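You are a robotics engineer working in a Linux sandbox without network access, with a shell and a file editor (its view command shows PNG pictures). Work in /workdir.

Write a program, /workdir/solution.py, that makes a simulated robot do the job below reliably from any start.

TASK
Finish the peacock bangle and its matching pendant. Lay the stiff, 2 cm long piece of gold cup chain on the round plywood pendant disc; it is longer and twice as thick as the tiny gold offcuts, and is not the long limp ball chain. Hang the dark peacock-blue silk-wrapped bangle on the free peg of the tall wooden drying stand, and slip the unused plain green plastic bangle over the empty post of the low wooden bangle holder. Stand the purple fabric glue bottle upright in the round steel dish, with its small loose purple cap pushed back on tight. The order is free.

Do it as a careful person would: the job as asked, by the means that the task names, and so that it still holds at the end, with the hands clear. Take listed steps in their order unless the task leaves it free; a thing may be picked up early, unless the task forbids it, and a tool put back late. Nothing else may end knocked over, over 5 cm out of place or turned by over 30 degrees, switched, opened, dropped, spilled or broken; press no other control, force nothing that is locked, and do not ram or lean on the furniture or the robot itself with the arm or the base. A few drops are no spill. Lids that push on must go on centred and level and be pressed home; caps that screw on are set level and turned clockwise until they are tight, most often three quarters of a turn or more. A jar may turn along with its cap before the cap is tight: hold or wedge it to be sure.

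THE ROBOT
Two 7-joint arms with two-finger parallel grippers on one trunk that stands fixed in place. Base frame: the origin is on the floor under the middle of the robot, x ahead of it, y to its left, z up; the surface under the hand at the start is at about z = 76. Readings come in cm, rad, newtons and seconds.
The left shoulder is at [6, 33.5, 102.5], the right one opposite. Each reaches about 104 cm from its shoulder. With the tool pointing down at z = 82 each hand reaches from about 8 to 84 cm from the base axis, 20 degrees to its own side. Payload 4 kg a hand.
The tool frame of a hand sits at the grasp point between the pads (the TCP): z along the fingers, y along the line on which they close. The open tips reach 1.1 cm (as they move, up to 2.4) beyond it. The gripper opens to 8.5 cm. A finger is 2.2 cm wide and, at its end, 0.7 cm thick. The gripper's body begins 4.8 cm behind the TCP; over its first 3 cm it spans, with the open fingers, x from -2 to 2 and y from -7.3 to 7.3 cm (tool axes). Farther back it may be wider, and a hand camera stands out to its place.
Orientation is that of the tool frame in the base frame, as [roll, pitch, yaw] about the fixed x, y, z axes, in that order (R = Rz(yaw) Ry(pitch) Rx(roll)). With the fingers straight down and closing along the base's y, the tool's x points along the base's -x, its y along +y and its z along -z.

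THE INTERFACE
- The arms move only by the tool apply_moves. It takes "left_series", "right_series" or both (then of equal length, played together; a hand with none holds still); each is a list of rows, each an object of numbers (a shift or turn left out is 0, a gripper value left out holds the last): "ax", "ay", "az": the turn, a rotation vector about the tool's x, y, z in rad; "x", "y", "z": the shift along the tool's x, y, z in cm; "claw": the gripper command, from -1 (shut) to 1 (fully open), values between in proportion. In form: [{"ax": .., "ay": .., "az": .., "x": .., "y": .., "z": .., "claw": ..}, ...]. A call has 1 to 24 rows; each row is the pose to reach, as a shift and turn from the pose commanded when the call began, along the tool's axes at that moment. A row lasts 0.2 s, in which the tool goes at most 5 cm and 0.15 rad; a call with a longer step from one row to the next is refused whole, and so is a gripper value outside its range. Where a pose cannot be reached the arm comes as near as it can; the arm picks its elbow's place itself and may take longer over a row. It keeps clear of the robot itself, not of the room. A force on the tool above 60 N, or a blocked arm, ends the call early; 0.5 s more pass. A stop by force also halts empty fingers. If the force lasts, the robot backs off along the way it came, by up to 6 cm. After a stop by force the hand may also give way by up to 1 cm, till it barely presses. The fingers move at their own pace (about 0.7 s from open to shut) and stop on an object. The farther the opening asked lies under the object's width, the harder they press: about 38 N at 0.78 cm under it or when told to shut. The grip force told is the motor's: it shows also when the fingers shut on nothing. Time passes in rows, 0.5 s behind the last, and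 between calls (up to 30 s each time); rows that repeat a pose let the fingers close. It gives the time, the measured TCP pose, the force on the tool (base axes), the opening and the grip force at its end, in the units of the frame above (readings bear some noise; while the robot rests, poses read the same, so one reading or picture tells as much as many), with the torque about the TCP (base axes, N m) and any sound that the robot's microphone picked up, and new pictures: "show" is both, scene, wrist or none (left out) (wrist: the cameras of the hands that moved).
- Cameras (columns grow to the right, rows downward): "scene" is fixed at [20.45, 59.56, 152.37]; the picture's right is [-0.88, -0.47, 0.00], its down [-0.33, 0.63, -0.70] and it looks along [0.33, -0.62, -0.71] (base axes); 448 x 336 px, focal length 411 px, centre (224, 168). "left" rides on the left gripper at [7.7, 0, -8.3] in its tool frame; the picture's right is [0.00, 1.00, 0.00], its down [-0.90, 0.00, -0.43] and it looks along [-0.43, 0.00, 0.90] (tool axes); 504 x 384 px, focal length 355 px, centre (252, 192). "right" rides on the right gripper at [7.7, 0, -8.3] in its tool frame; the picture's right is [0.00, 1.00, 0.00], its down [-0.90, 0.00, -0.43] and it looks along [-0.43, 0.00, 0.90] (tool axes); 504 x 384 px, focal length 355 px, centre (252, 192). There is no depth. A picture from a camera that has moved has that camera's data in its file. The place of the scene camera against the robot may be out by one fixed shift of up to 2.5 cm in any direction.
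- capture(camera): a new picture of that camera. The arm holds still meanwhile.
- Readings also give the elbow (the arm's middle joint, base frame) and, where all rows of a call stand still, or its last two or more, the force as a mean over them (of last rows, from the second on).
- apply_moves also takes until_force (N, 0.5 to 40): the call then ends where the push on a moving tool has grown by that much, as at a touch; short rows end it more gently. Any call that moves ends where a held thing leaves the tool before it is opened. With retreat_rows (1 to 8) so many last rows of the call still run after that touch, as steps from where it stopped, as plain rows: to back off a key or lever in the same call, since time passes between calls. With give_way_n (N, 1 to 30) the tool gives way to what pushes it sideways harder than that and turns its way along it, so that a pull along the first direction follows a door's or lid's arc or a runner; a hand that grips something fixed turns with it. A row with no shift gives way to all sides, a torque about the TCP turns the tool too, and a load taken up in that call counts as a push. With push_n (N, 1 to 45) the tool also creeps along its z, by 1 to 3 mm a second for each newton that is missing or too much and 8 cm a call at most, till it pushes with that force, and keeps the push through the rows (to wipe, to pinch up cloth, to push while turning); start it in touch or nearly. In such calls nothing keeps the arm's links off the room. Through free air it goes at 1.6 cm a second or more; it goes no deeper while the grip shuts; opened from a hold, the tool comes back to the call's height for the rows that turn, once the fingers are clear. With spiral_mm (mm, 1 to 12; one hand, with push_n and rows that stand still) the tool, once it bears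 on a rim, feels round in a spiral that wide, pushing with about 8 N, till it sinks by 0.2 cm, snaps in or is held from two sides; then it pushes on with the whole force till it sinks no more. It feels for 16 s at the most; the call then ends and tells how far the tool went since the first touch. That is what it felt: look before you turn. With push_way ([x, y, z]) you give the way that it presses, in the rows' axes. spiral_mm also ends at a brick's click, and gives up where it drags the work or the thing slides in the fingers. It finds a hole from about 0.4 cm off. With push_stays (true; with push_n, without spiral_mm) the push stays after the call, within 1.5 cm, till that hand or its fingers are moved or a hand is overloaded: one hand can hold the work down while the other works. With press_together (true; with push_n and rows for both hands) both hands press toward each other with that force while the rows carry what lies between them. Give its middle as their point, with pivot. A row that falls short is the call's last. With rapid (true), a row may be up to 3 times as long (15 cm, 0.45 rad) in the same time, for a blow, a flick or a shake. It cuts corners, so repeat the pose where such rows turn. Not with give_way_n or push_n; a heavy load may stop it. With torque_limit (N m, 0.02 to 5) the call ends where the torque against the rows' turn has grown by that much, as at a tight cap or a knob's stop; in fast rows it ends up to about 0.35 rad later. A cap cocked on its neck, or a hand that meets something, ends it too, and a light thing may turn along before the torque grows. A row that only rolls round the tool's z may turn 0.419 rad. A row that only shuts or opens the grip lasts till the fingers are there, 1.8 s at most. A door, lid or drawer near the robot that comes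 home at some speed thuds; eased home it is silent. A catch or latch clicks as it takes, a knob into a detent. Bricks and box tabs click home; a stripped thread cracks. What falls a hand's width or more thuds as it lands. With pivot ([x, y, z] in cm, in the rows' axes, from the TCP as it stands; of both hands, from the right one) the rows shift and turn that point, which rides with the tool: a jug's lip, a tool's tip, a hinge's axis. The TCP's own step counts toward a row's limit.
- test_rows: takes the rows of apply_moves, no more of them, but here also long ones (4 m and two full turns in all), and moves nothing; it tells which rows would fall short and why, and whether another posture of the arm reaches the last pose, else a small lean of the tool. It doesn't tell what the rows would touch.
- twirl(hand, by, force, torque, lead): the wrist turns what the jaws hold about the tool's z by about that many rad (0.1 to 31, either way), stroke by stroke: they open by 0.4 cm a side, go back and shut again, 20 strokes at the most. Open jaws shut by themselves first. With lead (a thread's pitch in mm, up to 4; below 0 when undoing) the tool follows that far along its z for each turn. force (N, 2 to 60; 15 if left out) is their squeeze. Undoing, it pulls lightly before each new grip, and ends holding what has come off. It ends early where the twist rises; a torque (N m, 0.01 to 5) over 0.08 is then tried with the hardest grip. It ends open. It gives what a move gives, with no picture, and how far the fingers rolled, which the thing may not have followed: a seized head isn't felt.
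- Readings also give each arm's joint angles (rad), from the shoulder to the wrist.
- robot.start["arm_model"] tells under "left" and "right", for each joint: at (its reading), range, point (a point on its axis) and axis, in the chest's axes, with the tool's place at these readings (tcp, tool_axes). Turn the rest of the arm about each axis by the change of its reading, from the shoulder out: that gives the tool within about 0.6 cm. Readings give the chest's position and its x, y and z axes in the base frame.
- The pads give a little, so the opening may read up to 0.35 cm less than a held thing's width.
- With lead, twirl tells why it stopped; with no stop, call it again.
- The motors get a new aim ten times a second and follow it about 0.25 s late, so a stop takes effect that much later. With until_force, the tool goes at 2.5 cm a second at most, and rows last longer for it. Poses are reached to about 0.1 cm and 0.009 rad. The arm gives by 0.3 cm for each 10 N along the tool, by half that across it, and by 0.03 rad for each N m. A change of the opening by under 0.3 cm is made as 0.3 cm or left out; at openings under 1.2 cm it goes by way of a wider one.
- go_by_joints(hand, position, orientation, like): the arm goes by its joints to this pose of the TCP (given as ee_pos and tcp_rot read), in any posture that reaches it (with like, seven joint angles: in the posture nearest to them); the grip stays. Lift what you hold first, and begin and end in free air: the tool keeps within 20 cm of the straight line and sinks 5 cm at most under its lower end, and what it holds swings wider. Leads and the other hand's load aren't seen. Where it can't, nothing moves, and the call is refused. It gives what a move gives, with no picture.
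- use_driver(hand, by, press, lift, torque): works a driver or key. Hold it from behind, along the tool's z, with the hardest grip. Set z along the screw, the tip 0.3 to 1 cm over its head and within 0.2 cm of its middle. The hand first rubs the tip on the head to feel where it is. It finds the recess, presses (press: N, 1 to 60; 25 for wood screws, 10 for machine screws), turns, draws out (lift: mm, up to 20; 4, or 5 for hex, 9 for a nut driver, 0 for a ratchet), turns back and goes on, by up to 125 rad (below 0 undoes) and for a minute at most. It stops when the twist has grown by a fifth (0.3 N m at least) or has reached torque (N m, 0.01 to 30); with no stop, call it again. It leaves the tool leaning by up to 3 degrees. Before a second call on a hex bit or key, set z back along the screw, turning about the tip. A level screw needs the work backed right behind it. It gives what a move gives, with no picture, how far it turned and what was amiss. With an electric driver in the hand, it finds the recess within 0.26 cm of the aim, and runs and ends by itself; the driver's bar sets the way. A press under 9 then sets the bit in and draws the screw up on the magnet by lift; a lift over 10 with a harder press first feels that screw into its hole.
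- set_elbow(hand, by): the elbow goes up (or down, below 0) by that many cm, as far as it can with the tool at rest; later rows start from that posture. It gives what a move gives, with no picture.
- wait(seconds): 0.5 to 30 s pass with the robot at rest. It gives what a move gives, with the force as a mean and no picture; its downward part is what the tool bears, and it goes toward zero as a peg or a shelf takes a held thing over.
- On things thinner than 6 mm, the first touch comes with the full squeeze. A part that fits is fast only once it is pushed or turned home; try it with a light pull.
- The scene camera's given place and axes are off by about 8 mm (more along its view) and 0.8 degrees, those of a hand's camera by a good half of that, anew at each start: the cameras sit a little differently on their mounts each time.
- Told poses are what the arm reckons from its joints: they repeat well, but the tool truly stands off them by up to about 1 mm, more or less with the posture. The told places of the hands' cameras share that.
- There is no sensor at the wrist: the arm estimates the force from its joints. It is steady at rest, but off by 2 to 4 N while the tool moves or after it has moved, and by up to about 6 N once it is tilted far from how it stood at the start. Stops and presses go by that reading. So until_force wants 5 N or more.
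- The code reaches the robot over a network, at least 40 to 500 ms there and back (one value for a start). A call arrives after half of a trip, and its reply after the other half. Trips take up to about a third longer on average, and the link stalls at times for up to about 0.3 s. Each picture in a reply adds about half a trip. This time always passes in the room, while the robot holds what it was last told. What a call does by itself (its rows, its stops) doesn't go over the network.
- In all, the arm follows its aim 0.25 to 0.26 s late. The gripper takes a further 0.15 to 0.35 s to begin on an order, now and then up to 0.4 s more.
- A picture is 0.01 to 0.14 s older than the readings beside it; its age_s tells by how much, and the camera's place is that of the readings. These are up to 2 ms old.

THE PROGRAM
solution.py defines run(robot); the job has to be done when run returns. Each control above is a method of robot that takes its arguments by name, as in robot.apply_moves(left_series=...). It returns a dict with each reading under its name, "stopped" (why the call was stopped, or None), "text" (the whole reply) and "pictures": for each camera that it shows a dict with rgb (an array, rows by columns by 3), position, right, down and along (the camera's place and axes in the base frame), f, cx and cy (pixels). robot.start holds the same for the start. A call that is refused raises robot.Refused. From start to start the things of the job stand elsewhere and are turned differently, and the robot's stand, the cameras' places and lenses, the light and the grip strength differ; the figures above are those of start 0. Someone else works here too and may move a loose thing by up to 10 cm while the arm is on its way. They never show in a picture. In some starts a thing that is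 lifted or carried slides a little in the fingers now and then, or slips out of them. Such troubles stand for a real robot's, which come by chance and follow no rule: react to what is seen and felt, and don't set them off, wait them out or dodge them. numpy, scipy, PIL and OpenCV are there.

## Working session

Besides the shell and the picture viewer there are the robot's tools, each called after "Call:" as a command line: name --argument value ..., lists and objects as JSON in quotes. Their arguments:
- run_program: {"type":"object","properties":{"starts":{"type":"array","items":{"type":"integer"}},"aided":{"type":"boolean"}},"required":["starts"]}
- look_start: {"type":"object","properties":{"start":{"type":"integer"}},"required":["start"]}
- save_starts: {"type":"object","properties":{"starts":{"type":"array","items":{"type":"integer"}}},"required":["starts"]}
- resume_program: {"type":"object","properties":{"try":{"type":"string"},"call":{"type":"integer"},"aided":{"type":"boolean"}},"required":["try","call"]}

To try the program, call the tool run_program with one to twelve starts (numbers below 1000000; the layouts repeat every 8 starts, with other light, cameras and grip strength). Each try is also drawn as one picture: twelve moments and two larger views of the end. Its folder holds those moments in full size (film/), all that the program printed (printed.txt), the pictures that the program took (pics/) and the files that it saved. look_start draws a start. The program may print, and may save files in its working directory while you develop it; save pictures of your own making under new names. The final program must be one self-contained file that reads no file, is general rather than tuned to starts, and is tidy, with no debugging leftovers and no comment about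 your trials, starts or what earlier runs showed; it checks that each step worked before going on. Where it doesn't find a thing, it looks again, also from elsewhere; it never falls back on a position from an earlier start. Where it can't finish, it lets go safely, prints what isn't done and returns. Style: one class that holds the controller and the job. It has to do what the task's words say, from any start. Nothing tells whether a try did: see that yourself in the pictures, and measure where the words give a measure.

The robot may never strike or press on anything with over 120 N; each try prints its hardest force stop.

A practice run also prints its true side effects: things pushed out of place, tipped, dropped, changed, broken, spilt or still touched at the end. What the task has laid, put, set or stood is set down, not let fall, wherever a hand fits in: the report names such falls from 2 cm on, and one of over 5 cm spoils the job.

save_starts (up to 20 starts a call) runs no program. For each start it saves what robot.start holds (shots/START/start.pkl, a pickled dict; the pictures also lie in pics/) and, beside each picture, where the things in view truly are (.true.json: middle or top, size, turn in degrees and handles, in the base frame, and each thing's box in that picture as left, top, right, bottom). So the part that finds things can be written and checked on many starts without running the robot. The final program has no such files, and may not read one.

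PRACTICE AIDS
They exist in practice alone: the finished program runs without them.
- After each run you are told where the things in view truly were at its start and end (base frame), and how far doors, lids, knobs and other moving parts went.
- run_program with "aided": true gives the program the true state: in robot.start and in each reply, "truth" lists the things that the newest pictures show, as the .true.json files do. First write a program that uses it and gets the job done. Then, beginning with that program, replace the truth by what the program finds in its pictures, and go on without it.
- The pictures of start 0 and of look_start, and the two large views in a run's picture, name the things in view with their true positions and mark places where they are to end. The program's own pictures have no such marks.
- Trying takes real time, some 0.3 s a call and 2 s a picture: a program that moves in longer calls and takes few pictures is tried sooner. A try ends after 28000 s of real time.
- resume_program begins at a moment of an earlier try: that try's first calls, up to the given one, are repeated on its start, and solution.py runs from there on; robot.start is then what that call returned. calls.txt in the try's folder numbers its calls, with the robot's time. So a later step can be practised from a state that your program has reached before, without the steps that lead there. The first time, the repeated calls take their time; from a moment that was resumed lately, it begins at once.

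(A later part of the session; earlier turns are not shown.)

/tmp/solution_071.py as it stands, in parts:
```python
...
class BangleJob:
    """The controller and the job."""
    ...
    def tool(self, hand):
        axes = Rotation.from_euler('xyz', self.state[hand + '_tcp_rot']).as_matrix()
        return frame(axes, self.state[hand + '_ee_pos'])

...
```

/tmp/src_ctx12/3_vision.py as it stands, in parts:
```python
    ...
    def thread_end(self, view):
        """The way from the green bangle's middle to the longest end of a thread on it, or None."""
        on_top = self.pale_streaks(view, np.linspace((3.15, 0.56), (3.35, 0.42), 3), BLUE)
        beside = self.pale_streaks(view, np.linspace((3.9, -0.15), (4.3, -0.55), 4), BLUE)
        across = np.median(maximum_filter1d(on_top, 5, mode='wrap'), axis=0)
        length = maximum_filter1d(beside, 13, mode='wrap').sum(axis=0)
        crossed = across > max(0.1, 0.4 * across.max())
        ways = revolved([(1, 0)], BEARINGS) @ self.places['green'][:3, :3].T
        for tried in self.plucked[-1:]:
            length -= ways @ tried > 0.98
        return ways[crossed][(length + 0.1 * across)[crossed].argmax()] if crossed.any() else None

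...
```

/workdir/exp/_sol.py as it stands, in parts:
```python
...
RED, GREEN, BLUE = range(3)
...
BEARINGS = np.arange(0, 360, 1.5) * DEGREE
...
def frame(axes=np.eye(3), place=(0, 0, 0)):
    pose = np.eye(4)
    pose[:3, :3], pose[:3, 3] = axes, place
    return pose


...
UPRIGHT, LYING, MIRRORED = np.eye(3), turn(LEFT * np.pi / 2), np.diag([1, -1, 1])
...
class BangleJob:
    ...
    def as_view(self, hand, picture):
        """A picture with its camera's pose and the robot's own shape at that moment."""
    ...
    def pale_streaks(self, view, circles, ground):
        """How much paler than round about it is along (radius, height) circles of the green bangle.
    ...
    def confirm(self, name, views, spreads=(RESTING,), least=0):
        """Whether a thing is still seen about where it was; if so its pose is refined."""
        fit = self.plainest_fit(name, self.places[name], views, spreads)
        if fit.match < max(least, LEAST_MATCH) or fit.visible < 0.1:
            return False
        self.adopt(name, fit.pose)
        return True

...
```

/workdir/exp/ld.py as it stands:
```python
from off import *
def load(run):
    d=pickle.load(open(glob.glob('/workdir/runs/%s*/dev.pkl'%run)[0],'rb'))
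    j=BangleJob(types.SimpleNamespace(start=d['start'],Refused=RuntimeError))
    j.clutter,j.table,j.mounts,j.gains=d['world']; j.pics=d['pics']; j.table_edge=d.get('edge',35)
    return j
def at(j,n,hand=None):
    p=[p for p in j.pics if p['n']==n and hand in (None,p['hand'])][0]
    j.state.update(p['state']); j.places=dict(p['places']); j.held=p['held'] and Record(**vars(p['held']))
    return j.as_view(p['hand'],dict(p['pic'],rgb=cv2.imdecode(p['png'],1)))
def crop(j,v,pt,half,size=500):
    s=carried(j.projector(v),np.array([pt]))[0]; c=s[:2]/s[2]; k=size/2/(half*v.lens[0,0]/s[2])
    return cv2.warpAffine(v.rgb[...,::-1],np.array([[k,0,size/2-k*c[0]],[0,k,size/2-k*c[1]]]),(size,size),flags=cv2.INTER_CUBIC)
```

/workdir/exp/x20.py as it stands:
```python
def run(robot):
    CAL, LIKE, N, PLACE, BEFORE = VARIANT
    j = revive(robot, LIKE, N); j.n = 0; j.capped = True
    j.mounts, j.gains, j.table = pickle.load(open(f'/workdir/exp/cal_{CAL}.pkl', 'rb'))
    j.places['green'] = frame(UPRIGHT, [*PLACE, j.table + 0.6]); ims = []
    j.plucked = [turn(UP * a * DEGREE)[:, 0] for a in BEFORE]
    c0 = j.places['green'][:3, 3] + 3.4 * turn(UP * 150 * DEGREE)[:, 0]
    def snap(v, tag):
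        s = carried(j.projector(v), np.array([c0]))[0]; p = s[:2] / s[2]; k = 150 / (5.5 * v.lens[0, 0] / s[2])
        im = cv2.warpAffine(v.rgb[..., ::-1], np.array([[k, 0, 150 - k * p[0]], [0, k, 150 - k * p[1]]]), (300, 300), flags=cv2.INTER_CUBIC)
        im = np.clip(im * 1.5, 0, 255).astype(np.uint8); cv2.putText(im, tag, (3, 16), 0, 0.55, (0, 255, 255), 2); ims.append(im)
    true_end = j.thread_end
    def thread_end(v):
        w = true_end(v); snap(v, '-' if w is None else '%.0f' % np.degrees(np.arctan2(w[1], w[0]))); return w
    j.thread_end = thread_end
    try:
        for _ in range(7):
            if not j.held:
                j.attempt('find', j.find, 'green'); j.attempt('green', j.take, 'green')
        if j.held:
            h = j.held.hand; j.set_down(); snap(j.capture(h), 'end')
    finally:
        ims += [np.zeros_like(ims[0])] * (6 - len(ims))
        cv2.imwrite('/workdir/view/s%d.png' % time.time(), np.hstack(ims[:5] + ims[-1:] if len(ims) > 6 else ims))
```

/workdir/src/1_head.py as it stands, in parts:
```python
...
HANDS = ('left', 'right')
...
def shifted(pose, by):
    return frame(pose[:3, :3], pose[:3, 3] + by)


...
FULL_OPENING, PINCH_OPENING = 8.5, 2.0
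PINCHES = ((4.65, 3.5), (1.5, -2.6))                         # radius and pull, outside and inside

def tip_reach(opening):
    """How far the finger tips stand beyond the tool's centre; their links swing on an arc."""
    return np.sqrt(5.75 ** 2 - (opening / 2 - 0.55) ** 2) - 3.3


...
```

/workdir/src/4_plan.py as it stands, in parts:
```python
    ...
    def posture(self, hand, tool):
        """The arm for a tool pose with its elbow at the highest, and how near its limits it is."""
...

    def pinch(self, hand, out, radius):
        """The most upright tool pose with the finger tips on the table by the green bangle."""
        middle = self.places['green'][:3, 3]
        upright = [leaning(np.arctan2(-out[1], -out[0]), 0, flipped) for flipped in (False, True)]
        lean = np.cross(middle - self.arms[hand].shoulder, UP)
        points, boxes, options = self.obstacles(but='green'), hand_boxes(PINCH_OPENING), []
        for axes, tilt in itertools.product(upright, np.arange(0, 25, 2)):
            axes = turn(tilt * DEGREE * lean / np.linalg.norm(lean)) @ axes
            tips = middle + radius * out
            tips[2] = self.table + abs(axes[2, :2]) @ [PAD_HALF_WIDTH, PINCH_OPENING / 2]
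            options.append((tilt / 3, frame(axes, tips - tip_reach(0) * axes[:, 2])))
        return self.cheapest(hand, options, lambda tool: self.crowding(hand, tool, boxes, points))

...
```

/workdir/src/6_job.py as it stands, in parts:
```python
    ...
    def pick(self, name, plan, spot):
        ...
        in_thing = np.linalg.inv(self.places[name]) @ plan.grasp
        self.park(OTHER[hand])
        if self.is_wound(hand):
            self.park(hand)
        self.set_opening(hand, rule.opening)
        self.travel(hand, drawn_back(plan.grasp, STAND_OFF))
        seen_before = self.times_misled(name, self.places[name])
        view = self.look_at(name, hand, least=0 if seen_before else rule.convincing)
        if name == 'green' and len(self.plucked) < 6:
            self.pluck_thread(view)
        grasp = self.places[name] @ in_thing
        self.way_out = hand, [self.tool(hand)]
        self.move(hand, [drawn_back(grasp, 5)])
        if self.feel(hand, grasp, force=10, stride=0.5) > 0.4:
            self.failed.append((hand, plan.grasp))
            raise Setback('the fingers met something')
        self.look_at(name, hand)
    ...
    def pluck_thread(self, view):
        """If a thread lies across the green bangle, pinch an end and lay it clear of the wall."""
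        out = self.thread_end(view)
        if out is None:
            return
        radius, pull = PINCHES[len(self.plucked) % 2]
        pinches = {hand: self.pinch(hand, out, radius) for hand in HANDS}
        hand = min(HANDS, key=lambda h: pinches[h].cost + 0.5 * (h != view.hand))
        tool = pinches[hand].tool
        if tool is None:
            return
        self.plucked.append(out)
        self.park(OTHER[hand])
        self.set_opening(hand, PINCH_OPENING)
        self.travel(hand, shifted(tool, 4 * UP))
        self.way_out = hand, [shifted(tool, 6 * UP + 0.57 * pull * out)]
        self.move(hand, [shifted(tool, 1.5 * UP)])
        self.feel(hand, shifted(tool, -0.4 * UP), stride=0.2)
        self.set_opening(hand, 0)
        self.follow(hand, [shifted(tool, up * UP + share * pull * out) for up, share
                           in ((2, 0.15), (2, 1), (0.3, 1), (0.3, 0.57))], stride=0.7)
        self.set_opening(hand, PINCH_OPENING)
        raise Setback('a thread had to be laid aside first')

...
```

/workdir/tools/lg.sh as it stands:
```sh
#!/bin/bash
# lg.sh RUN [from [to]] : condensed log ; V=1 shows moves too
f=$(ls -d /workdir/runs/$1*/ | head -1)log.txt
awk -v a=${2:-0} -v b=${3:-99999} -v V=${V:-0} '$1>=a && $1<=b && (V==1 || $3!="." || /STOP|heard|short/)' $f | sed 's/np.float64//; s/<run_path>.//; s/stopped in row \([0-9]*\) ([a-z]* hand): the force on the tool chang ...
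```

View /workdir/view/a.png

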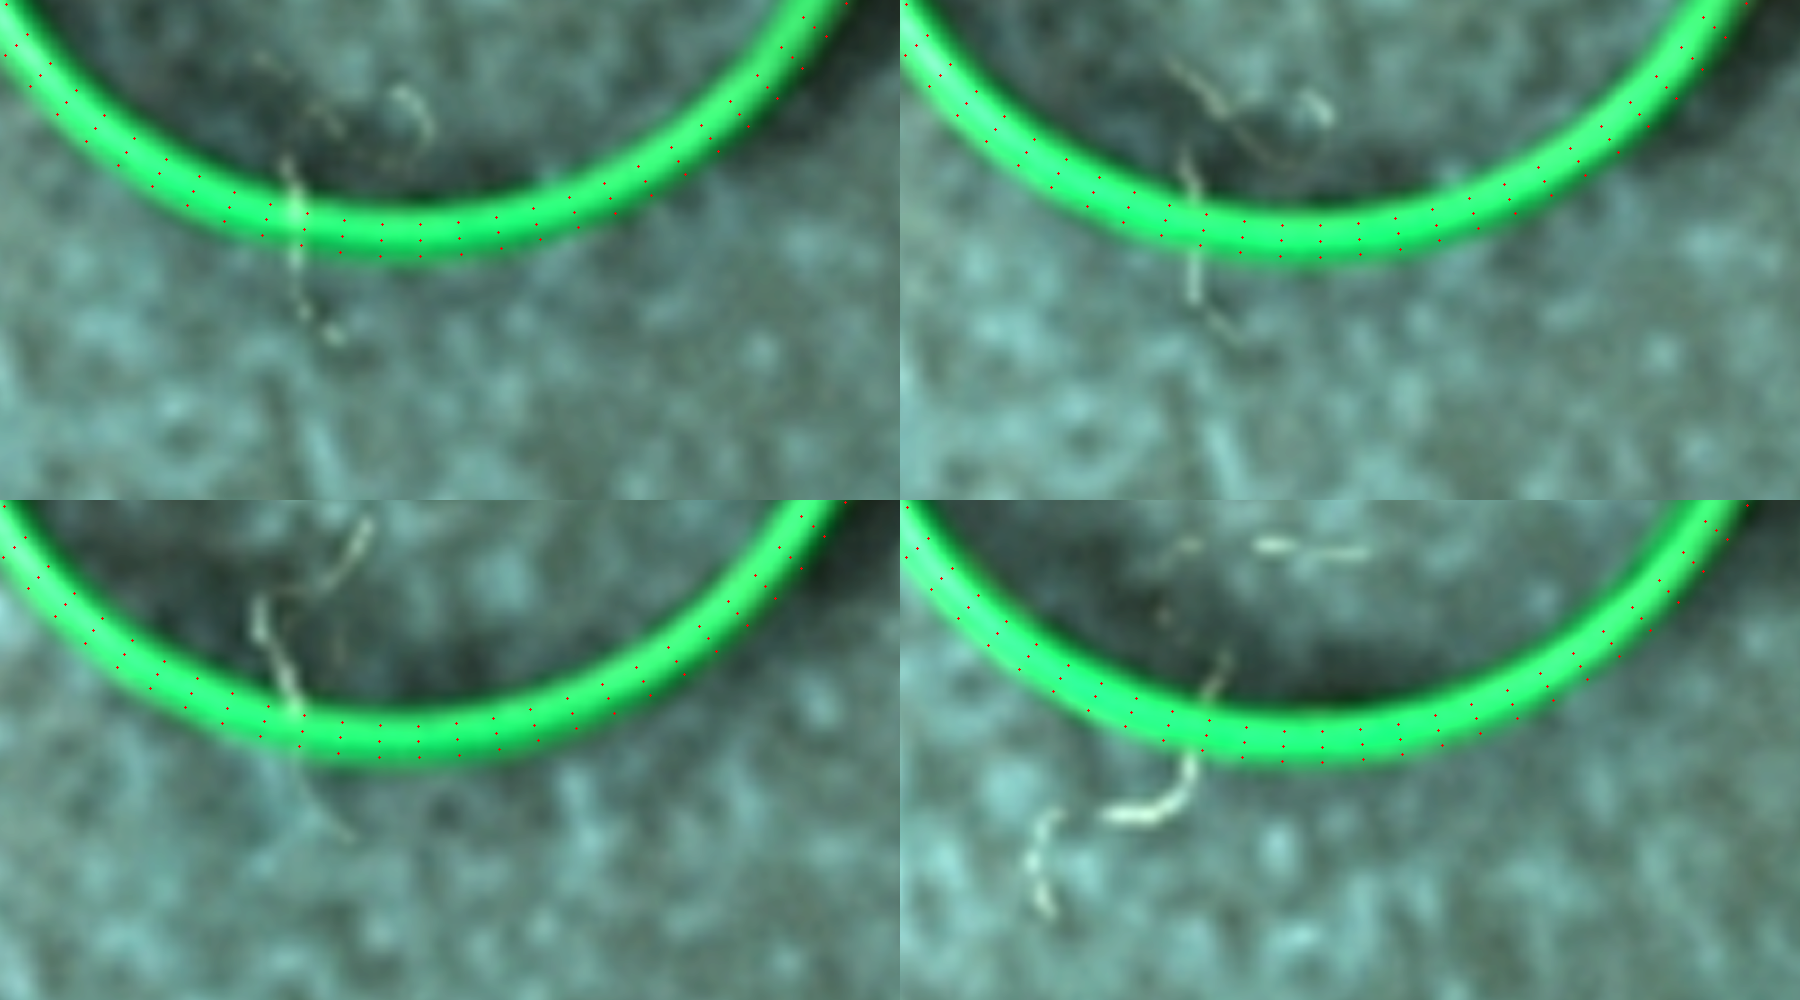

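```bash
cd /workdir/exp; cat q13.py; nproc; ls ../runs | grep "^06[6-9]" | tr '\n' ' '; sed -n 1,90p ../src/dev.py | grep -n "pics\|def " 
```

```text
from ld import *
import itertools
D=pickle.load(open('/tmp/hover.pkl','rb')); j=load('060_start72'); j.held=None
D=[d for d in D if d[1]==0 and d[0][-2:] not in ('61','77') and d[0][:3]!='054']
radii=np.arange(3.6,4.55,0.1); hs=np.arange(-0.6,0.41,0.2)
T=[]
for run,r,n,v,P,m,t in D:
    j.mounts=m; j.places={'green':P}
    top=np.median(maximum_filter1d(j.pale_streaks(v,np.linspace((3.15,0.56),(3.35,0.42),3),BLUE),5,mode='wrap'),axis=0)
    S=j.pale_streaks(v,list(itertools.product(radii,hs)),BLUE).reshape(len(radii),len(hs),-1)
    T.append((run,top,S))
print('L/max',np.percentile([t[90:101].max()/t.max() for _,t,_ in T],[0,3,10]))
res=[]
for r0,r1 in itertools.combinations(range(len(radii)),2):
  for h0,h1 in itertools.combinations_with_replacement(range(len(hs)),2):
    for w in (9,13,17):
      if r1-r0<2: continue
      d=[];dn=[]
      for run,top,S in T:
        rr=np.arange(r0,r1+1); hh=np.round(np.linspace(h1,h0,len(rr))).astype(int)
        L=maximum_filter1d(S[rr,hh],w,mode='wrap').mean(0)
        x=L[93:98].max()-L[112:118].max(); d.append(x)
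        if run[:3]=='066': dn.append(x)
      d=np.array(d); res.append((d.mean()/d.std(),(d<0).sum(),round(min(dn),3),radii[r0].round(1),radii[r1].round(1),hs[h1].round(1),hs[h0].round(1),w))
for r in sorted(res,reverse=True)[:12]: print(*np.round(r,2))
2
066_start78 066_start79 066_start80 066_start81 066_start82 066_start83 066_start84 066_start85 067_start78 067_start79 067_start80 067_start81 067_start82 067_start83 067_start84 067_start85 068_start74 068_start77 068_start81 068_start82 068_start84 068_start85 069_start86 069_start87 069_start88 069_start89 069_start90 069_start91 069_start92 069_start93 8:    def __init__(self, robot):
9:        self.out = open('log.txt', 'w', buffering=1); self.n = 0; self.nfit = 0; self.depth = 0; self.quiet = 0; self.pics = []
13:    def note(self, *a):
16:    def call(self, control, **kw):
34:    def as_view(self, hand, picture):
36:        self.pics.append(dict(n=self.n, hand=hand, pic={k: a for k, a in picture.items() if k != 'rgb'}, png=cv2.imencode('.png', picture['rgb'])[1],
40:    def search(self, name, views):
47:    def fit(self, name, pose, views, spread, axes=np.eye(3)):
62:    def calibrate(self, views):
65:    def plan(self, name, goal):
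68:    def attempt(self, title, step, *a):
70:        def logged(*b):
78:    def _wrap(self, *a, _m=_m, **k):
83:def run(robot):
90:        pickle.dump(dict(pics=job.pics, start=robot.start, world=(job.clutter, job.table, job.mounts, job.gains), edge=job.table_edge), open('dev.pkl', 'wb'))
```

```bash
cd /workdir/exp; cat > q23.py <<'E'
from ld import *
import json, itertools
np.set_printoptions(precision=3,suppress=True,linewidth=220)
D=pickle.load(open('/tmp/hover.pkl','rb')); j=load('069_start93'); j.held=None
D=[d for d in D if d[1]==0 and d[0][-2:] not in ('61','77') and d[0][:3]!='054']
circ=np.linspace((2.85, 0.77), (3.55, 0.28), 8)
def prof(j,v): return maximum_filter1d(j.pale_streaks(v,circ,BLUE),5,mode='wrap')
S=[]
for run,r,n,v,P,m,t in D:
    j.mounts=m; j.places={'green':P}; S.append(prof(j,v))
H=[]
j.mounts,j.gains,j.table=pickle.load(open('/workdir/exp/cal_071_start117.pkl','rb'))
def view(f):
    p=json.load(open(f[:-3]+'json')); p['rgb']=cv2.imread(f)[...,::-1].copy()
    v=j.as_view(f[:-4].split('_')[-1],p); v.hidden=np.zeros(p['rgb'].shape[:2],bool); return v
fs=[glob.glob(f'/workdir/runs/071_start117/pics/{n}_*.png')[0] for n in (295,321,347,372,398,423)]+sorted(glob.glob('/workdir/runs/079_start117/pics/*.png'))[:4]+sorted(glob.glob('/workdir/runs/077_start117/pics/*.png'))[:4]
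for f in fs:
    v=view(f); j.places={'green':frame(UPRIGHT,[78.6,-0.4,j.table+0.6])}
    j.confirm('green',[v]); j.confirm('green',[v]); H.append(prof(j,v))
C=[]
for s in range(86,94):
    k=load(f'069_start{s}')
    log=open(glob.glob(f'/workdir/runs/069_start{s}/log.txt')[0]).read().split('\n')
    ns=[int(l.split()[0]) for l in log if 'pluck_thread' in l and '==' in l]
    for n in ns[1:]:
        try: v=at(k,n)
        except IndexError: continue
        k.confirm('green',[v]); C.append(prof(k,v))
print(len(S),len(H),len(C)); pickle.dump((S,H,C),open('/tmp/q23.pkl','wb'))
E
time python3 q23.py; cat > q24.py <<'E'
import pickle, numpy as np
np.set_printoptions(precision=3,suppress=True,linewidth=220)
S,H,C=pickle.load(open('/tmp/q23.pkl','rb'))
near=np.zeros(240,bool); near[84:126]=True
for name,f in [('med 3:6',lambda p:np.median(p[3:6],0))]+[(f'mean {a}:{b}',lambda p,a=a,b=b:p[a:b].mean(0)) for a,b in ((3,6),(2,6),(1,6),(2,7),(1,7),(0,7),(1,8),(0,8))]:
    sig=np.array([f(p)[near].max() for p in S]); noi=np.array([f(p)[~near].max() for p in S+H]+[f(p).max() for p in C]); hs=np.array([f(p)[near].max() for p in H])
    print(name,'first',np.percentile(sig,[0,3,10,50]),'hooked',np.sort(hs)[:5],'noise',np.percentile(noi,[50,90,97,100]))
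E
python3 q24.py
```

```text
59 14 8
med 3:6 first [0.183 0.214 0.239 0.269] hooked [0.036 0.072 0.079 0.088 0.185] noise [0.061 0.091 0.1   0.114]
mean 3:6 first [0.174 0.212 0.239 0.268] hooked [0.059 0.062 0.069 0.123 0.168] noise [0.066 0.092 0.11  0.12 ]
mean 2:6 first [0.196 0.223 0.235 0.262] hooked [0.084 0.089 0.097 0.154 0.183] noise [0.056 0.077 0.089 0.095]
mean 1:6 first [0.181 0.2   0.207 0.223] hooked [0.099 0.103 0.104 0.152 0.175] noise [0.053 0.073 0.08  0.089]
mean 2:7 first [0.176 0.191 0.206 0.233] hooked [0.084 0.091 0.093 0.127 0.152] noise [0.058 0.081 0.09  0.11 ]
mean 1:7 first [0.16  0.177 0.19  0.208] hooked [0.094 0.099 0.105 0.129 0.151] noise [0.054 0.073 0.083 0.094]
mean 0:7 first [0.143 0.16  0.166 0.179] hooked [0.088 0.091 0.104 0.126 0.145] noise [0.053 0.069 0.08  0.101]
mean 1:8 first [0.137 0.156 0.163 0.183] hooked [0.086 0.091 0.098 0.108 0.132] noise [0.053 0.072 0.078 0.09 ]
mean 0:8 first [0.124 0.14  0.147 0.162] hooked [0.082 0.085 0.098 0.108 0.13 ] noise [0.052 0.068 0.078 0.09 ]
real	0m2.353s
user	0m2.287s
sys	0m0.272s
```

```bash
cd /workdir; python3 - <<'E'
p='src/1_head.py'; s=open(p).read()
s=s.replace("((4.65, 3.5), (1.5, -2.6))","((4.65, 3.5), (1.2, -2.4))"); open(p,'w').write(s)
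p='src/3_vision.py'; s=open(p).read()
s=s.replace("np.linspace((3.15, 0.56), (3.35, 0.42), 3), BLUE)","np.linspace((2.95, 0.7), (3.35, 0.42), 5), BLUE)")
s=s.replace("across = np.median(maximum_filter1d(on_top, 5, mode='wrap'), axis=0)","across = maximum_filter1d(on_top, 5, mode='wrap').mean(axis=0)")
s=s.replace("across > max(0.1, 0.4 * across.max())","across > max(0.09, 0.4 * across.max())")
s=s.replace("        for tried in self.plucked[-1:]:\n","        for tried in self.plucked[-2:-1]:".ljust(61)+"# the last pinch on the same side\n")
open(p,'w').write(s)
p='src/4_plan.py'; s=open(p).read()
s=s.replace("def pinch(self, hand, out, radius):","def pinch(self, hand, out, radius, pull):")
old="            options.append((tilt / 3, frame(axes, tips - tip_reach(0) * axes[:, 2])))\n"
new="""            tool = frame(axes, tips - tip_reach(0) * axes[:, 2])
            if np.isfinite(self.posture(hand, shifted(tool, pull * out)).strain):
                options.append((tilt / 3, tool))
"""
assert old in s; open(p,'w').write(s.replace(old,new))
p='src/6_job.py'; s=open(p).read()
s=s.replace("self.pinch(hand, out, radius)","self.pinch(hand, out, radius, pull)"); open(p,'w').write(s)
E
cd exp; cat off.py | head -8; cat > q25.py <<'E'
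from ld import *
np.set_printoptions(precision=1,suppress=True,linewidth=220)
import importlib.util
sp=importlib.util.spec_from_file_location('old','/tmp/solution_071.py'); old=importlib.util.module_from_spec(sp); sp.loader.exec_module(old)
D=pickle.load(open('/tmp/hover.pkl','rb')); j=load('069_start93'); j.held=None
D=[d for d in D if d[1]==0 and d[0][-2:] not in ('61','77') and d[0][:3]!='054']
ang=lambda w: np.degrees(np.arctan2(w[1],w[0]))%360
A=[]
for run,r,n,v,P,m,t in D:
    j.mounts=m; j.places={'green':P}; j.plucked=[]
    A.append((ang(old.BangleJob.thread_end(j,v)),ang(j.thread_end(v))))
A=np.array(A); print(A.T); print(np.sort(A[:,1]-A[:,0]))
for s in range(86,94):
    k=load(f'069_start{s}')
    log=open(f'/workdir/runs/069_start{s}/log.txt').read().split('\n')
    n=[int(l.split()[0]) for l in log if 'pluck_thread' in l and '==' in l][0]
    v=at(k,n); k.confirm('green',[v]); w=k.thread_end(v); wo=old.BangleJob.thread_end(k,v)
    t=lambda p:(round(p.cost,1),None if p.tool is None else int(np.degrees(np.arccos(-p.tool[2,2])).round()))
    print(s,round(ang(wo)),round(ang(w)),[(t(old.BangleJob.pinch(k,h,w)),t(k.pinch(h,w,*PINCHES[0])),t(k.pinch(h,w,*PINCHES[1]))) for h in HANDS])
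E
python3 q25.py | sed 's/np.float64//g'
```

```text
"""offline harness: build a BangleJob from a logged run"""
import sys,pickle,time,glob,numpy as np,cv2,types
np.set_printoptions(precision=2,suppress=True,linewidth=170)
import os
src=''.join(open(f).read() for f in sorted(glob.glob('/workdir/src/[0-9]*.py')))
if open('/workdir/exp/_sol.py').read()!=src: open('/workdir/exp/_sol.py','w').write(src)
sys.path.insert(0,'/workdir/exp')
from _sol import *
[[144.  144.  144.  144.  144.  144.  144.  171.  144.  144.  144.  144.  144.  144.  142.5 144.  144.  144.  144.  144.  144.  142.5 144.  142.5 144.  144.  144.  144.  144.  142.5 144.  144.  142.5 144.  144.  144.
  144.  144.  144.  142.5 144.  144.  142.5 144.  144.  144.  142.5 144.  142.5 142.5 144.  171.  144.  144.  144.  144.  169.5 144.  144. ]
 [144.  144.  144.  144.  144.  144.  144.  171.  144.  144.  144.  144.  144.  144.  142.5 144.  144.  144.  144.  144.  144.  142.5 144.  142.5 144.  144.  144.  144.  169.5 142.5 144.  144.  142.5 144.  144.  144.
  169.5 171.  144.  142.5 144.  144.  169.5 144.  144.  144.  142.5 142.5 171.  142.5 144.  169.5 144.  144.  144.  144.  169.5 144.  169.5]]
[-1.5 -1.5  0.   0.   0.   0.   0.   0.   0.   0.   0.   0.   0.   0.   0.   0.   0.   0.   0.   0.   0.   0.   0.   0.   0.   0.   0.   0.   0.   0.   0.   0.   0.   0.   0.   0.   0.   0.   0.   0.   0.   0.   0.
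  0.   0.   0.   0.   0.   0.   0.   0.   0.   0.  25.5 25.5 25.5 27.  27.  28.5]
86 144 144 [(((6.2), 16), ((6.2), 16), ((8.4), 24)), (((2.6), 4), ((2.6), 4), ((3.7), 8))]
87 144 144 [(((0.1), 0), ((0.1), 0), ((1.8), 4)), (((0.1), 0), ((0.1), 0), ((0.1), 0))]
88 144 144 [(((3.7), 8), ((3.7), 8), ((5.8), 16)), (((0.2), 0), ((0.2), 0), ((0.9), 0))]
89 144 144 [(((1.0), 0), ((1.0), 0), ((3.1), 8)), (((2.3), 4), ((2.3), 4), ((3.1), 6))]
90 144 144 [(((4.8), 12), ((4.8), 12), ((7.0), 20)), (((3.6), 8), ((3.6), 8), ((4.6), 12))]
91 144 144 [(((2.3), 4), ((2.3), 4), ((4.4), 12)), (((1.0), 0), ((1.0), 0), ((2.0), 4))]
92 144 144 [(((0.2), 0), ((0.2), 0), ((2.2), 6)), (((0.1), 0), ((0.1), 0), ((0.1), 0))]
93 159 165 [(((4.4), 10), ((4.4), 10), ((6.5), 18)), (((4.4), 10), ((4.4), 10), ((5.9), 16))]
```

```bash
cd /workdir/exp; cat > q26.py <<'E'
from ld import *
np.set_printoptions(precision=2,suppress=True,linewidth=220)
D=pickle.load(open('/tmp/hover.pkl','rb')); j=load('069_start93'); j.held=None
D=[d for d in D if d[1]==0 and d[0][-2:] not in ('61','77') and d[0][:3]!='054']
T=[]
def feats(j,v):
    top=maximum_filter1d(j.pale_streaks(v,np.linspace((2.95, 0.7), (3.35, 0.42), 5),BLUE),5,mode='wrap')
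    L=maximum_filter1d(j.pale_streaks(v, np.linspace((3.9, -0.15), (4.3, -0.55), 4), BLUE),13,mode='wrap').sum(0)
    return top,L
for run,r,n,v,P,m,t in D:
    j.mounts=m; j.places={'green':P}; T.append(feats(j,v))
for s in range(86,93):
    k=load(f'069_start{s}')
    log=open(f'/workdir/runs/069_start{s}/log.txt').read().split('\n')
    n=[int(l.split()[0]) for l in log if 'pluck_thread' in l and '==' in l][0]
    v=at(k,n); k.confirm('green',[v]); T.append(feats(k,v))
for name,f,th in (('old',lambda t:np.median(t[2:],0),.1),('new',lambda t:t.mean(0),.09)):
  for share in (0.3,0.4,0.5):
    for w in (0,0.1,0.3):
        b=[]
        for top,L in T:
            a=f(top); c=a>max(th,share*a.max()); b.append(np.degrees(BEARINGS[c][(L+w*a)[c].argmax()]))
        b=np.array(b); print(name,share,w,'other leg',(b>150).sum(),'range',b[b<150].min(),b[b<150].max())
print(np.array([(t.mean(0)[93:99].max(),t.mean(0)[110:118].max(),L[93:99].max(),L[110:118].max()) for t,L in T if L[93:99].max()-L[110:118].max()<0.03]))
E
python3 q26.py
```

```text
old 0.3 0 other leg 4 range 142.5 144.0
old 0.3 0.1 other leg 3 range 142.5 144.0
old 0.3 0.3 other leg 2 range 142.5 144.0
old 0.4 0 other leg 4 range 142.5 144.0
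old 0.4 0.1 other leg 3 range 142.5 144.0
old 0.4 0.3 other leg 2 range 142.5 144.0
old 0.5 0 other leg 5 range 142.5 144.0
old 0.5 0.1 other leg 4 range 142.5 144.0
old 0.5 0.3 other leg 3 range 142.5 144.0
new 0.3 0 other leg 15 range 142.5 145.5
new 0.3 0.1 other leg 11 range 142.5 144.0
new 0.3 0.3 other leg 4 range 142.5 144.0
new 0.4 0 other leg 13 range 142.5 145.5
new 0.4 0.1 other leg 9 range 142.5 144.0
new 0.4 0.3 other leg 4 range 142.5 144.0
new 0.5 0 other leg 6 range 142.5 145.5
new 0.5 0.1 other leg 5 range 142.5 144.0
new 0.5 0.3 other leg 4 range 142.5 144.0
[[0.24 0.22 0.17 0.18]
 [0.21 0.21 0.19 0.18]
 [0.18 0.24 0.17 0.17]
 [0.22 0.21 0.15 0.16]
 [0.23 0.18 0.17 0.15]
 [0.21 0.23 0.17 0.18]
 [0.23 0.21 0.18 0.15]
 [0.19 0.21 0.18 0.17]
 [0.21 0.18 0.18 0.17]
 [0.22 0.23 0.16 0.14]
 [0.24 0.24 0.19 0.19]
 [0.22 0.19 0.17 0.16]
 [0.2  0.23 0.19 0.17]
 [0.2  0.24 0.15 0.16]
 [0.21 0.17 0.17 0.17]
 [0.22 0.18 0.19 0.19]
 [0.22 0.19 0.2  0.18]
 [0.21 0.19 0.16 0.15]
 [0.23 0.17 0.17 0.16]
 [0.23 0.17 0.16 0.18]
 [0.22 0.16 0.16 0.15]
 [0.24 0.26 0.17 0.18]
 [0.25 0.22 0.16 0.18]
 [0.22 0.22 0.16 0.19]
 [0.16 0.18 0.19 0.18]
 [0.21 0.15 0.15 0.16]
 [0.25 0.21 0.18 0.2 ]
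 [0.22 0.19 0.16 0.18]
 [0.21 0.22 0.16 0.17]
 [0.22 0.25 0.17 0.16]
 [0.2  0.24 0.19 0.2 ]
 [0.14 0.21 0.19 0.23]
 [0.25 0.22 0.16 0.17]
 [0.23 0.21 0.16 0.15]
 [0.23 0.25 0.19 0.17]
 [0.22 0.17 0.15 0.17]
 [0.18 0.2  0.14 0.15]
 [0.22 0.21 0.19 0.18]
 [0.21 0.17 0.14 0.15]
 [0.23 0.19 0.17 0.15]
 [0.23 0.24 0.18 0.18]
 [0.17 0.22 0.17 0.17]
 [0.22 0.22 0.16 0.15]
 [0.21 0.24 0.17 0.16]
 [0.12 0.24 0.17 0.18]
 [0.19 0.2  0.18 0.15]
 [0.21 0.06 0.19 0.18]
 [0.15 0.22 0.22 0.21]
 [0.21 0.2  0.16 0.19]
 [0.21 0.22 0.19 0.17]
 [0.2  0.25 0.18 0.2 ]
 [0.18 0.22 0.16 0.16]
 [0.21 0.21 0.18 0.16]
 [0.23 0.1  0.13 0.15]]
```

```bash
cd /workdir; sed -i 's/(length + 0.1 \* across)/(length + 0.3 * across)/' src/3_vision.py; sed -i 's/for _ in range(7):/for _ in range(4):/' exp/x20.py; awk 'length>100' src/[0-9]*.py; rm -f view/s1*.png; tools/xv.sh x20 "('071_start117','069_start93',322,(78.7,-0.4),[144])"
```

```text
(no output)
```

Call:
resume_program --try "071_start117" --call 255

```text
start 117: the program ran to its end; ended at 517 s after 30 calls; force stops 0; side effects: none; picture: runs/080_start117/film.png
truly, at the start (base frame, cm): gold cup chain middle [76.3, 29.7, 76.2], turned 6.0 degrees; plywood pendant disc middle [50.1, 22.2, 76.1], turned -3.0 degrees; peacock silk bangle middle [80.1, 19.2, 76.6], turned -90.0 degrees; drying peg top [55.0, -25.5, 92.7], turned -90.0 degrees; plastic bangle middle [78.6, -0.4, 76.6], turned -90.0 degrees; front bangle post top [52.4, 36.0, 77.4], turned -90.0 degrees; fabric glue bottle middle [73.2, 5.3, 77.9], turned 94.0 degrees; steel dish middle [93.2, -8.5, 77.6], turned -83.0 degrees; beaded silk bangle middle [53.2, -14.5, 89.7], turned -90.0 degrees; beaded silk bangle middle [55.6, -14.5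, 89.7], turned -90.0 degrees; beaded silk bangle middle [58.0, -14.5, 89.7], turned -90.0 degrees; plastic bangle middle [61.5, 36.1, 82.9], turned -18.0 degrees; plastic bangle middle [61.7, 35.9, 81.7], turned -36.0 degrees; plastic bangle middle [61.6, 36.1, 80.5], turned -54.0 degrees; plastic bangle middle [61.4, 35.8, 79.3], turned -72.0 degrees; bangle holder middle [57.0, 36.0, 80.6], turned -90.0 degrees
truly, at the end (base frame, cm): gold cup chain middle [76.3, 29.7, 76.2], turned 6.0 degrees; plywood pendant disc middle [50.1, 22.2, 76.1], turned -3.0 degrees; peacock silk bangle middle [80.1, 19.2, 76.6], turned -90.0 degrees; drying peg top [55.0, -25.5, 92.7], turned -90.0 degrees; plastic bangle middle [78.6, -0.5, 76.6], turned -89.0 degrees; front bangle post top [52.4, 36.0, 77.4], turned -90.0 degrees; fabric glue bottle middle [93.2, -8.5, 84.0], turned -180.0 degrees; steel dish middle [93.2, -8.5, 77.6], turned -83.0 degrees; thread wisp middle [76.9, 0.9, 76.0]; thread scrap middle [82.8, 0.9, 76.0]; silk thread spool middle [85.3, 3.0, 77.4], turned 166.0 degrees; silver thread end middle [84.2, 10.3, 76.0]; gold ball chain middle [77.3, 15.1, 76.1]; tweezers middle [73.5, -14.4, 76.4], turned -2.0 degrees; teal thread end middle [88.7, 1.3, 76.1]; silk thread spool middle [89.0, 5.1, 77.4], turned 165.0 degrees
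truly, parts that move: tweezer leg turns from 0 (shut) to 5 (open) degrees: -0 at the start, -0 to -0 on the way, -0 at the end
green: a thread had to be laid aside first
```

```bash
cd /workdir; cp $(ls view/s1*.png | tail -1) view/a.png; V=1 W=150 tools/lg.sh 080_start117 2>/dev/null | grep -v "FIT \(stand\|holder\|dish\|disc\|chain\|peacock\)" | head -44
```

```text
 0 466 PLAN green ('right', (0.9))
 0 466 == pick green
 1 471 . r 1 [73.33 1.12 85.67] hd-15 t35 w8.36 g0.1 F [0 -3 -1] q [0.6 1. -0. 1. 0.7 0.8 -1.3] e125 
 3 472 . r 4 [73.52 0.97 85.66] hd-15 t35 w8.36 g0.1 F [0 -2 -2] q [0.6 1. -0. 1. 0.7 0.8 -1.3] e125 
 4 472 FIT green [78.78 -0.38 76.73] ax [0. 0. 1.] d [0.08 0.02 0.] 0deg m0.92 v1.00 c0.00
 4 472 == pluck_thread 
 5 474 . r 1 [73.52 0.96 85.63] hd-15 t35 w2.04 g0.0 F [1 -1 -1] q [0.6 1. -0. 1. 0.7 0.8 -1.3] e125 
 7 477 . r 9 [77.1 -0.12 85.62] hd25 t16 w2.04 g0.1 F [0 -1 0] q [0.4 1.2 -0.3 0.5 0.3 1.2 -1.] e119 
 8 478 . r 3 [77.16 -0. 82.89] hd25 t16 w2.04 g0.2 F [-1 -1 0] q [0.4 1.2 -0.3 0.6 0.3 1.1 -1.] e118 
 9 480 . r 3 [77.12 -0.11 80.29] hd24 t16 w2.04 g0.0 F [-1 -3 0] q [0.4 1.2 -0.3 0.6 0.3 1.1 -1.] e117 
 10 483 . r 12 {'until_force': 5} [77.14 -0.04 78.8] hd25 t16 w2.04 g0.6 F [-2 -1 4] q [0.4 1.2 -0.3 0.6 0.3 1. -1.] e116 
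 11 484 . r 1 [77.13 -0.07 78.54] hd24 t16 w0.00 g30.6 F [-1 -1 2] q [0.4 1.2 -0.3 0.6 0.3 1. -1.] e116 
 12 488 . r 14 [78.33 -0.77 79.17] hd25 t16 w0.00 g30.1 F [1 -1 -2] q [0.4 1.3 -0.3 0.5 0.3 1.1 -1.] e115 
 13 489 . r 1 [78.33 -0.77 79.16] hd25 t16 w2.00 g0.2 F [1 -1 -2] q [0.4 1.3 -0.3 0.5 0.3 1.1 -1.] e115 
 13 489 SETBACK green a thread had to be laid aside first
 15 492 . r 6 [78.25 -0.75 84.89] hd24 t16 w2.00 g0.1 F [0 0 -1] q [0.4 1.2 -0.3 0.5 0.3 1.2 -1.] e117 
 15 492 PLAN green ('right', (0.9))
 15 492 == pick green
 16 498 . r 1 [78.25 -0.75 84.89] hd24 t16 w8.32 g0.1 F [0 0 -1] q [0.4 1.2 -0.3 0.5 0.3 1.2 -1.] e117 
 18 500 . r 9 [73.65 1.05 85.7] hd-15 t35 w8.32 g0.1 F [1 -2 -1] q [0.6 1. -0. 1. 0.7 0.8 -1.3] e125 
 19 500 FIT green [78.46 -0.5 76.73] ax [0. 0. 1.] d [-0.32 -0.12 0.] 0deg m0.92 v1.00 c0.00
 19 500 == pluck_thread 
 20 502 . r 4 [75.51 0.37 82.31] hd-15 t35 w8.32 g0.1 F [-1 -2 -1] q [0.6 1.1 -0. 1. 0.7 0.8 -1.3] e123 
 21 505 . r 12 {'until_force': 10} [78.24 -0.51 78.28] hd-15 t35 w8.32 g0.1 F [-1 0 0] q [0.6 1.2 -0. 0.9 0.7 0.8 -1.3] e119 
 22 505 FIT green [78.52 -0.47 76.73] ax [0. 0. 1.] d [0.06 0.03 0.] 0deg m0.85 v0.98 c0.01
 23 507 . r 3 [78.36 -0.42 78.29] hd-15 t35 w8.32 g0.1 F [2 0 -1] q [0.6 1.2 -0. 0.9 0.7 0.8 -1.3] e118 
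 24 508 . r 1 [78.36 -0.42 78.32] hd-15 t35 w6.85 g37.5 F [2 -1 -1] q [0.6 1.2 -0. 0.9 0.7 0.8 -1.3] e118 
 24 508 == lift 
 25 510 . r 5 [78.35 -0.39 81.29] hd-15 t35 w6.85 g37.8 F [1 -1 -2] q [0.6 1.1 -0. 0.9 0.7 0.8 -1.3] e120 
 26 510 FIT green slid [78.51 -0.45 79.51] ax [-0. -0. 1.] d [-0.11 0.02 0.16] 0deg m0.86 v0.96 c0.00
 26 510 FIT green turned [78.51 -0.45 79.56] ax [-0.02 0. 1.] d [-0.08 0.02 0.12] 1deg m0.85 v0.96 c0.00
 27 514 . r 14 {'until_force': 5} [78.39 -0.41 78.3] hd-15 t35 w6.85 g37.9 F [1 -1 1] q [0.6 1.2 -0. 0.9 0.7 0.8 -1.3] e118 STOP r13 touch
 27 514 == release 
 28 515 . r 1 [78.39 -0.41 78.3] hd-15 t35 w8.32 g0.0 F [1 -1 0] q [0.6 1.2 -0. 0.9 0.7 0.8 -1.3] e118 
 29 517 . r 7 [73.41 0.96 85.64] hd-15 t35 w8.32 g0.2 F [1 -1 -2] q [0.7 1. -0. 1. 0.7 0.8 -1.3] e125 
```

View /workdir/view/a.png

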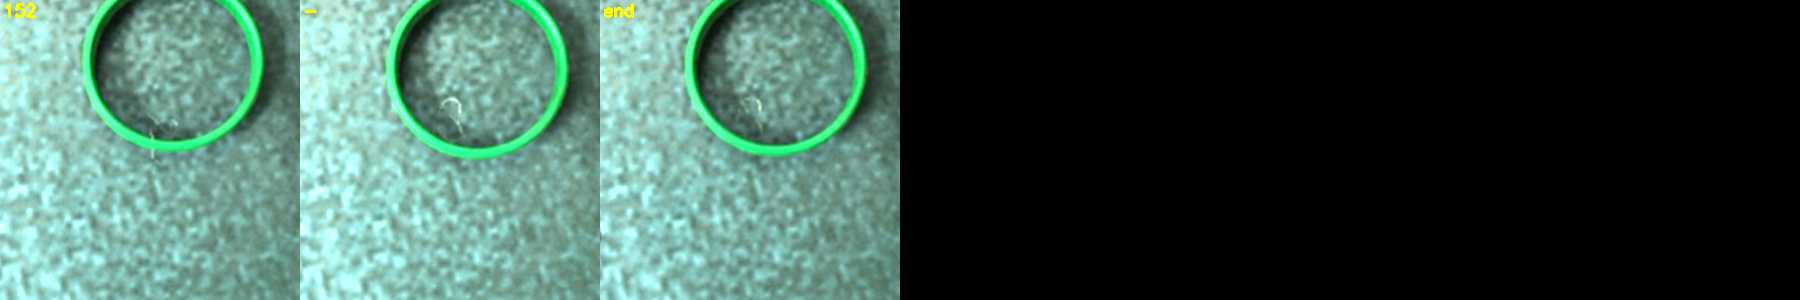

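Call:
resume_program --try "071_start117" --call 303

```text
start 117: the program ran to its end; ended at 730 s after 73 calls; force stops 0; side effects: thread wisp is still touched; picture: runs/081_start117/film.png
truly, at the start (base frame, cm): gold cup chain middle [76.3, 29.7, 76.2], turned 6.0 degrees; plywood pendant disc middle [50.1, 22.2, 76.1], turned -3.0 degrees; peacock silk bangle middle [80.1, 19.2, 76.6], turned -90.0 degrees; drying peg top [55.0, -25.5, 92.7], turned -90.0 degrees; plastic bangle middle [78.6, -0.4, 76.6], turned -90.0 degrees; front bangle post top [52.4, 36.0, 77.4], turned -90.0 degrees; fabric glue bottle middle [73.2, 5.3, 77.9], turned 94.0 degrees; steel dish middle [93.2, -8.5, 77.6], turned -83.0 degrees; beaded silk bangle middle [53.2, -14.5, 89.7], turned -90.0 degrees; beaded silk bangle middle [55.6, -14.5, 89.7], turned -90.0 degrees; beaded silk bangle middle [58.0, -14.5, 89.7], turned -90.0 degrees; plastic bangle middle [61.5, 36.1, 82.9], turned -18.0 degrees; plastic bangle middle [61.7, 35.9, 81.7], turned -36.0 degrees; plastic bangle middle [61.6, 36.1, 80.5], turned -54.0 degrees; plastic bangle middle [61.4, 35.8, 79.3], turned -72.0 degrees; bangle holder middle [57.0, 36.0, 80.6], turned -90.0 degrees
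truly, at the end (base frame, cm): gold cup chain middle [76.3, 29.7, 76.2], turned 6.0 degrees; plywood pendant disc middle [50.1, 22.2, 76.1], turned -3.0 degrees; peacock silk bangle middle [80.1, 19.2, 76.6], turned -90.0 degrees; drying peg top [55.0, -25.5, 92.7], turned -90.0 degrees; plastic bangle middle [78.4, -0.6, 76.6], turned -89.0 degrees; front bangle post top [52.4, 36.0, 77.4], turned -90.0 degrees; fabric glue bottle middle [93.2, -8.5, 84.0], turned -180.0 degrees; steel dish middle [93.2, -8.5, 77.6], turned -83.0 degrees; silk thread spool middle [85.3, 3.0, 77.4], turned 166.0 degrees; gold ball chain middle [77.3, 15.1, 76.1]; pearl bead chain middle [72.9, 17.4, 76.1]; silk thread spool middle [89.0, 5.1, 77.4], turned 165.0 degrees; tweezers middle [73.5, -14.4, 76.4], turned -2.0 degrees; tweezer leg middle [72.3, -14.9, 76.4], turned to -0.0 degrees (shut 0.0, open 5.0); beaded silk bangle middle [58.0, -14.5, 89.7], turned -90.0 degrees; glue cap middle [93.2, -8.5, 90.3], turned -106.0 degrees
truly, parts that move: tweezer leg turns from 0 (shut) to 5 (open) degrees: -0 at the start, -0 to -0 on the way, -0 at the end; kitchen scale tare button slides from 0 (shut) to 2 (open) mm: -0 at the start, -0 to -0 on the way, -0 at the end
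green: a thread had to be laid aside first
green: a thread had to be laid aside first
green: a thread had to be laid aside first
green: a thread had to be laid aside first
```

```bash
cd /workdir; cp $(ls view/s1*.png | tail -1) view/a.png
```

```text
(no output)
```

View /workdir/view/a.png

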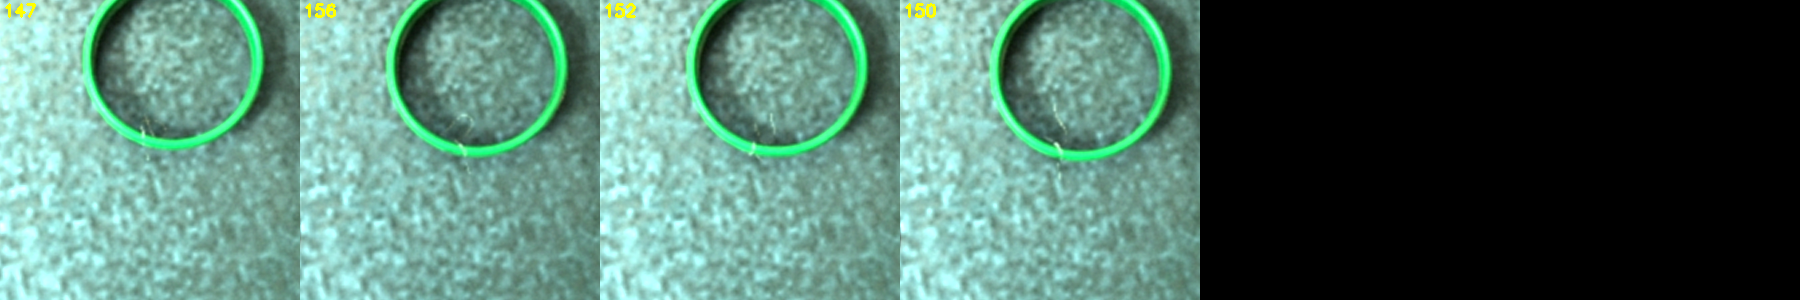

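```bash
cd /workdir; sed -i "s/len(self.plucked) < 6/len(self.plucked) < 8/" src/6_job.py; ./build.sh; awk 'length>100' solution.py; diff /tmp/solution_071.py solution.py; cp solution.py /tmp/solution_082.py; grep -n "open(\|pickle\|imwrite\|VARIANT" solution.py; python3 -m pyflakes solution.py 2>&1 | head
```

```text
1726 solution.py
310a311
> PINCHES = ((4.65, 3.5), (1.2, -2.4))                         # radius and pull, outside and inside
827c828
<         on_top = self.pale_streaks(view, np.linspace((3.15, 0.56), (3.35, 0.42), 3), BLUE)
---
>         on_top = self.pale_streaks(view, np.linspace((2.95, 0.7), (3.35, 0.42), 5), BLUE)
829c830
<         across = np.median(maximum_filter1d(on_top, 5, mode='wrap'), axis=0)
---
>         across = maximum_filter1d(on_top, 5, mode='wrap').mean(axis=0)
831c832
<         crossed = across > max(0.1, 0.4 * across.max())
---
>         crossed = across > max(0.09, 0.4 * across.max())
833c834
<         for tried in self.plucked[-1:]:
---
>         for tried in self.plucked[-2:-1]:                    # the last pinch on the same side
835c836
<         return ways[crossed][(length + 0.1 * across)[crossed].argmax()] if crossed.any() else None
---
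>         return ways[crossed][(length + 0.3 * across)[crossed].argmax()] if crossed.any() else None
1046,1047c1047,1048
<     def pinch(self, hand, out):
<         """The most upright tool pose with the finger tips on the table beside the green bangle."""
---
>     def pinch(self, hand, out, radius, pull):
>         """The most upright tool pose with the finger tips on the table by the green bangle."""
1054c1055
<             tips = middle + (3.55 + PAD_HALF_WIDTH) * out
---
>             tips = middle + radius * out
1056c1057,1059
<             options.append((tilt / 3, frame(axes, tips - tip_reach(0) * axes[:, 2])))
---
>             tool = frame(axes, tips - tip_reach(0) * axes[:, 2])
>             if np.isfinite(self.posture(hand, shifted(tool, pull * out)).strain):
>                 options.append((tilt / 3, tool))
1418c1421
<         if name == 'green' and len(self.plucked) < 6:
---
>         if name == 'green' and len(self.plucked) < 8:
1456c1459
<         """If a thread lies across the green bangle, pinch its end and lay it just clear of it."""
---
>         """If a thread lies across the green bangle, pinch an end and lay it clear of the wall."""
1460c1463,1464
<         pinches = {hand: self.pinch(hand, out) for hand in HANDS}
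---
>         radius, pull = PINCHES[len(self.plucked) % 2]
>         pinches = {hand: self.pinch(hand, out, radius, pull) for hand in HANDS}
1469c1473
<         self.way_out = hand, [shifted(tool, 6 * UP + 2 * out)]
---
>         self.way_out = hand, [shifted(tool, 6 * UP + 0.57 * pull * out)]
1473,1474c1477,1478
<         self.move(hand, [shifted(tool, up * UP + far * out) for up, far
<                          in ((2, 0.5), (2, 3.5), (0.3, 3.5), (0.3, 2))], stride=0.7)
---
>         self.follow(hand, [shifted(tool, up * UP + share * pull * out) for up, share
>                            in ((2, 0.15), (2, 1), (0.3, 1), (0.3, 0.57))], stride=0.7)
python3.13: No module named pyflakes
```

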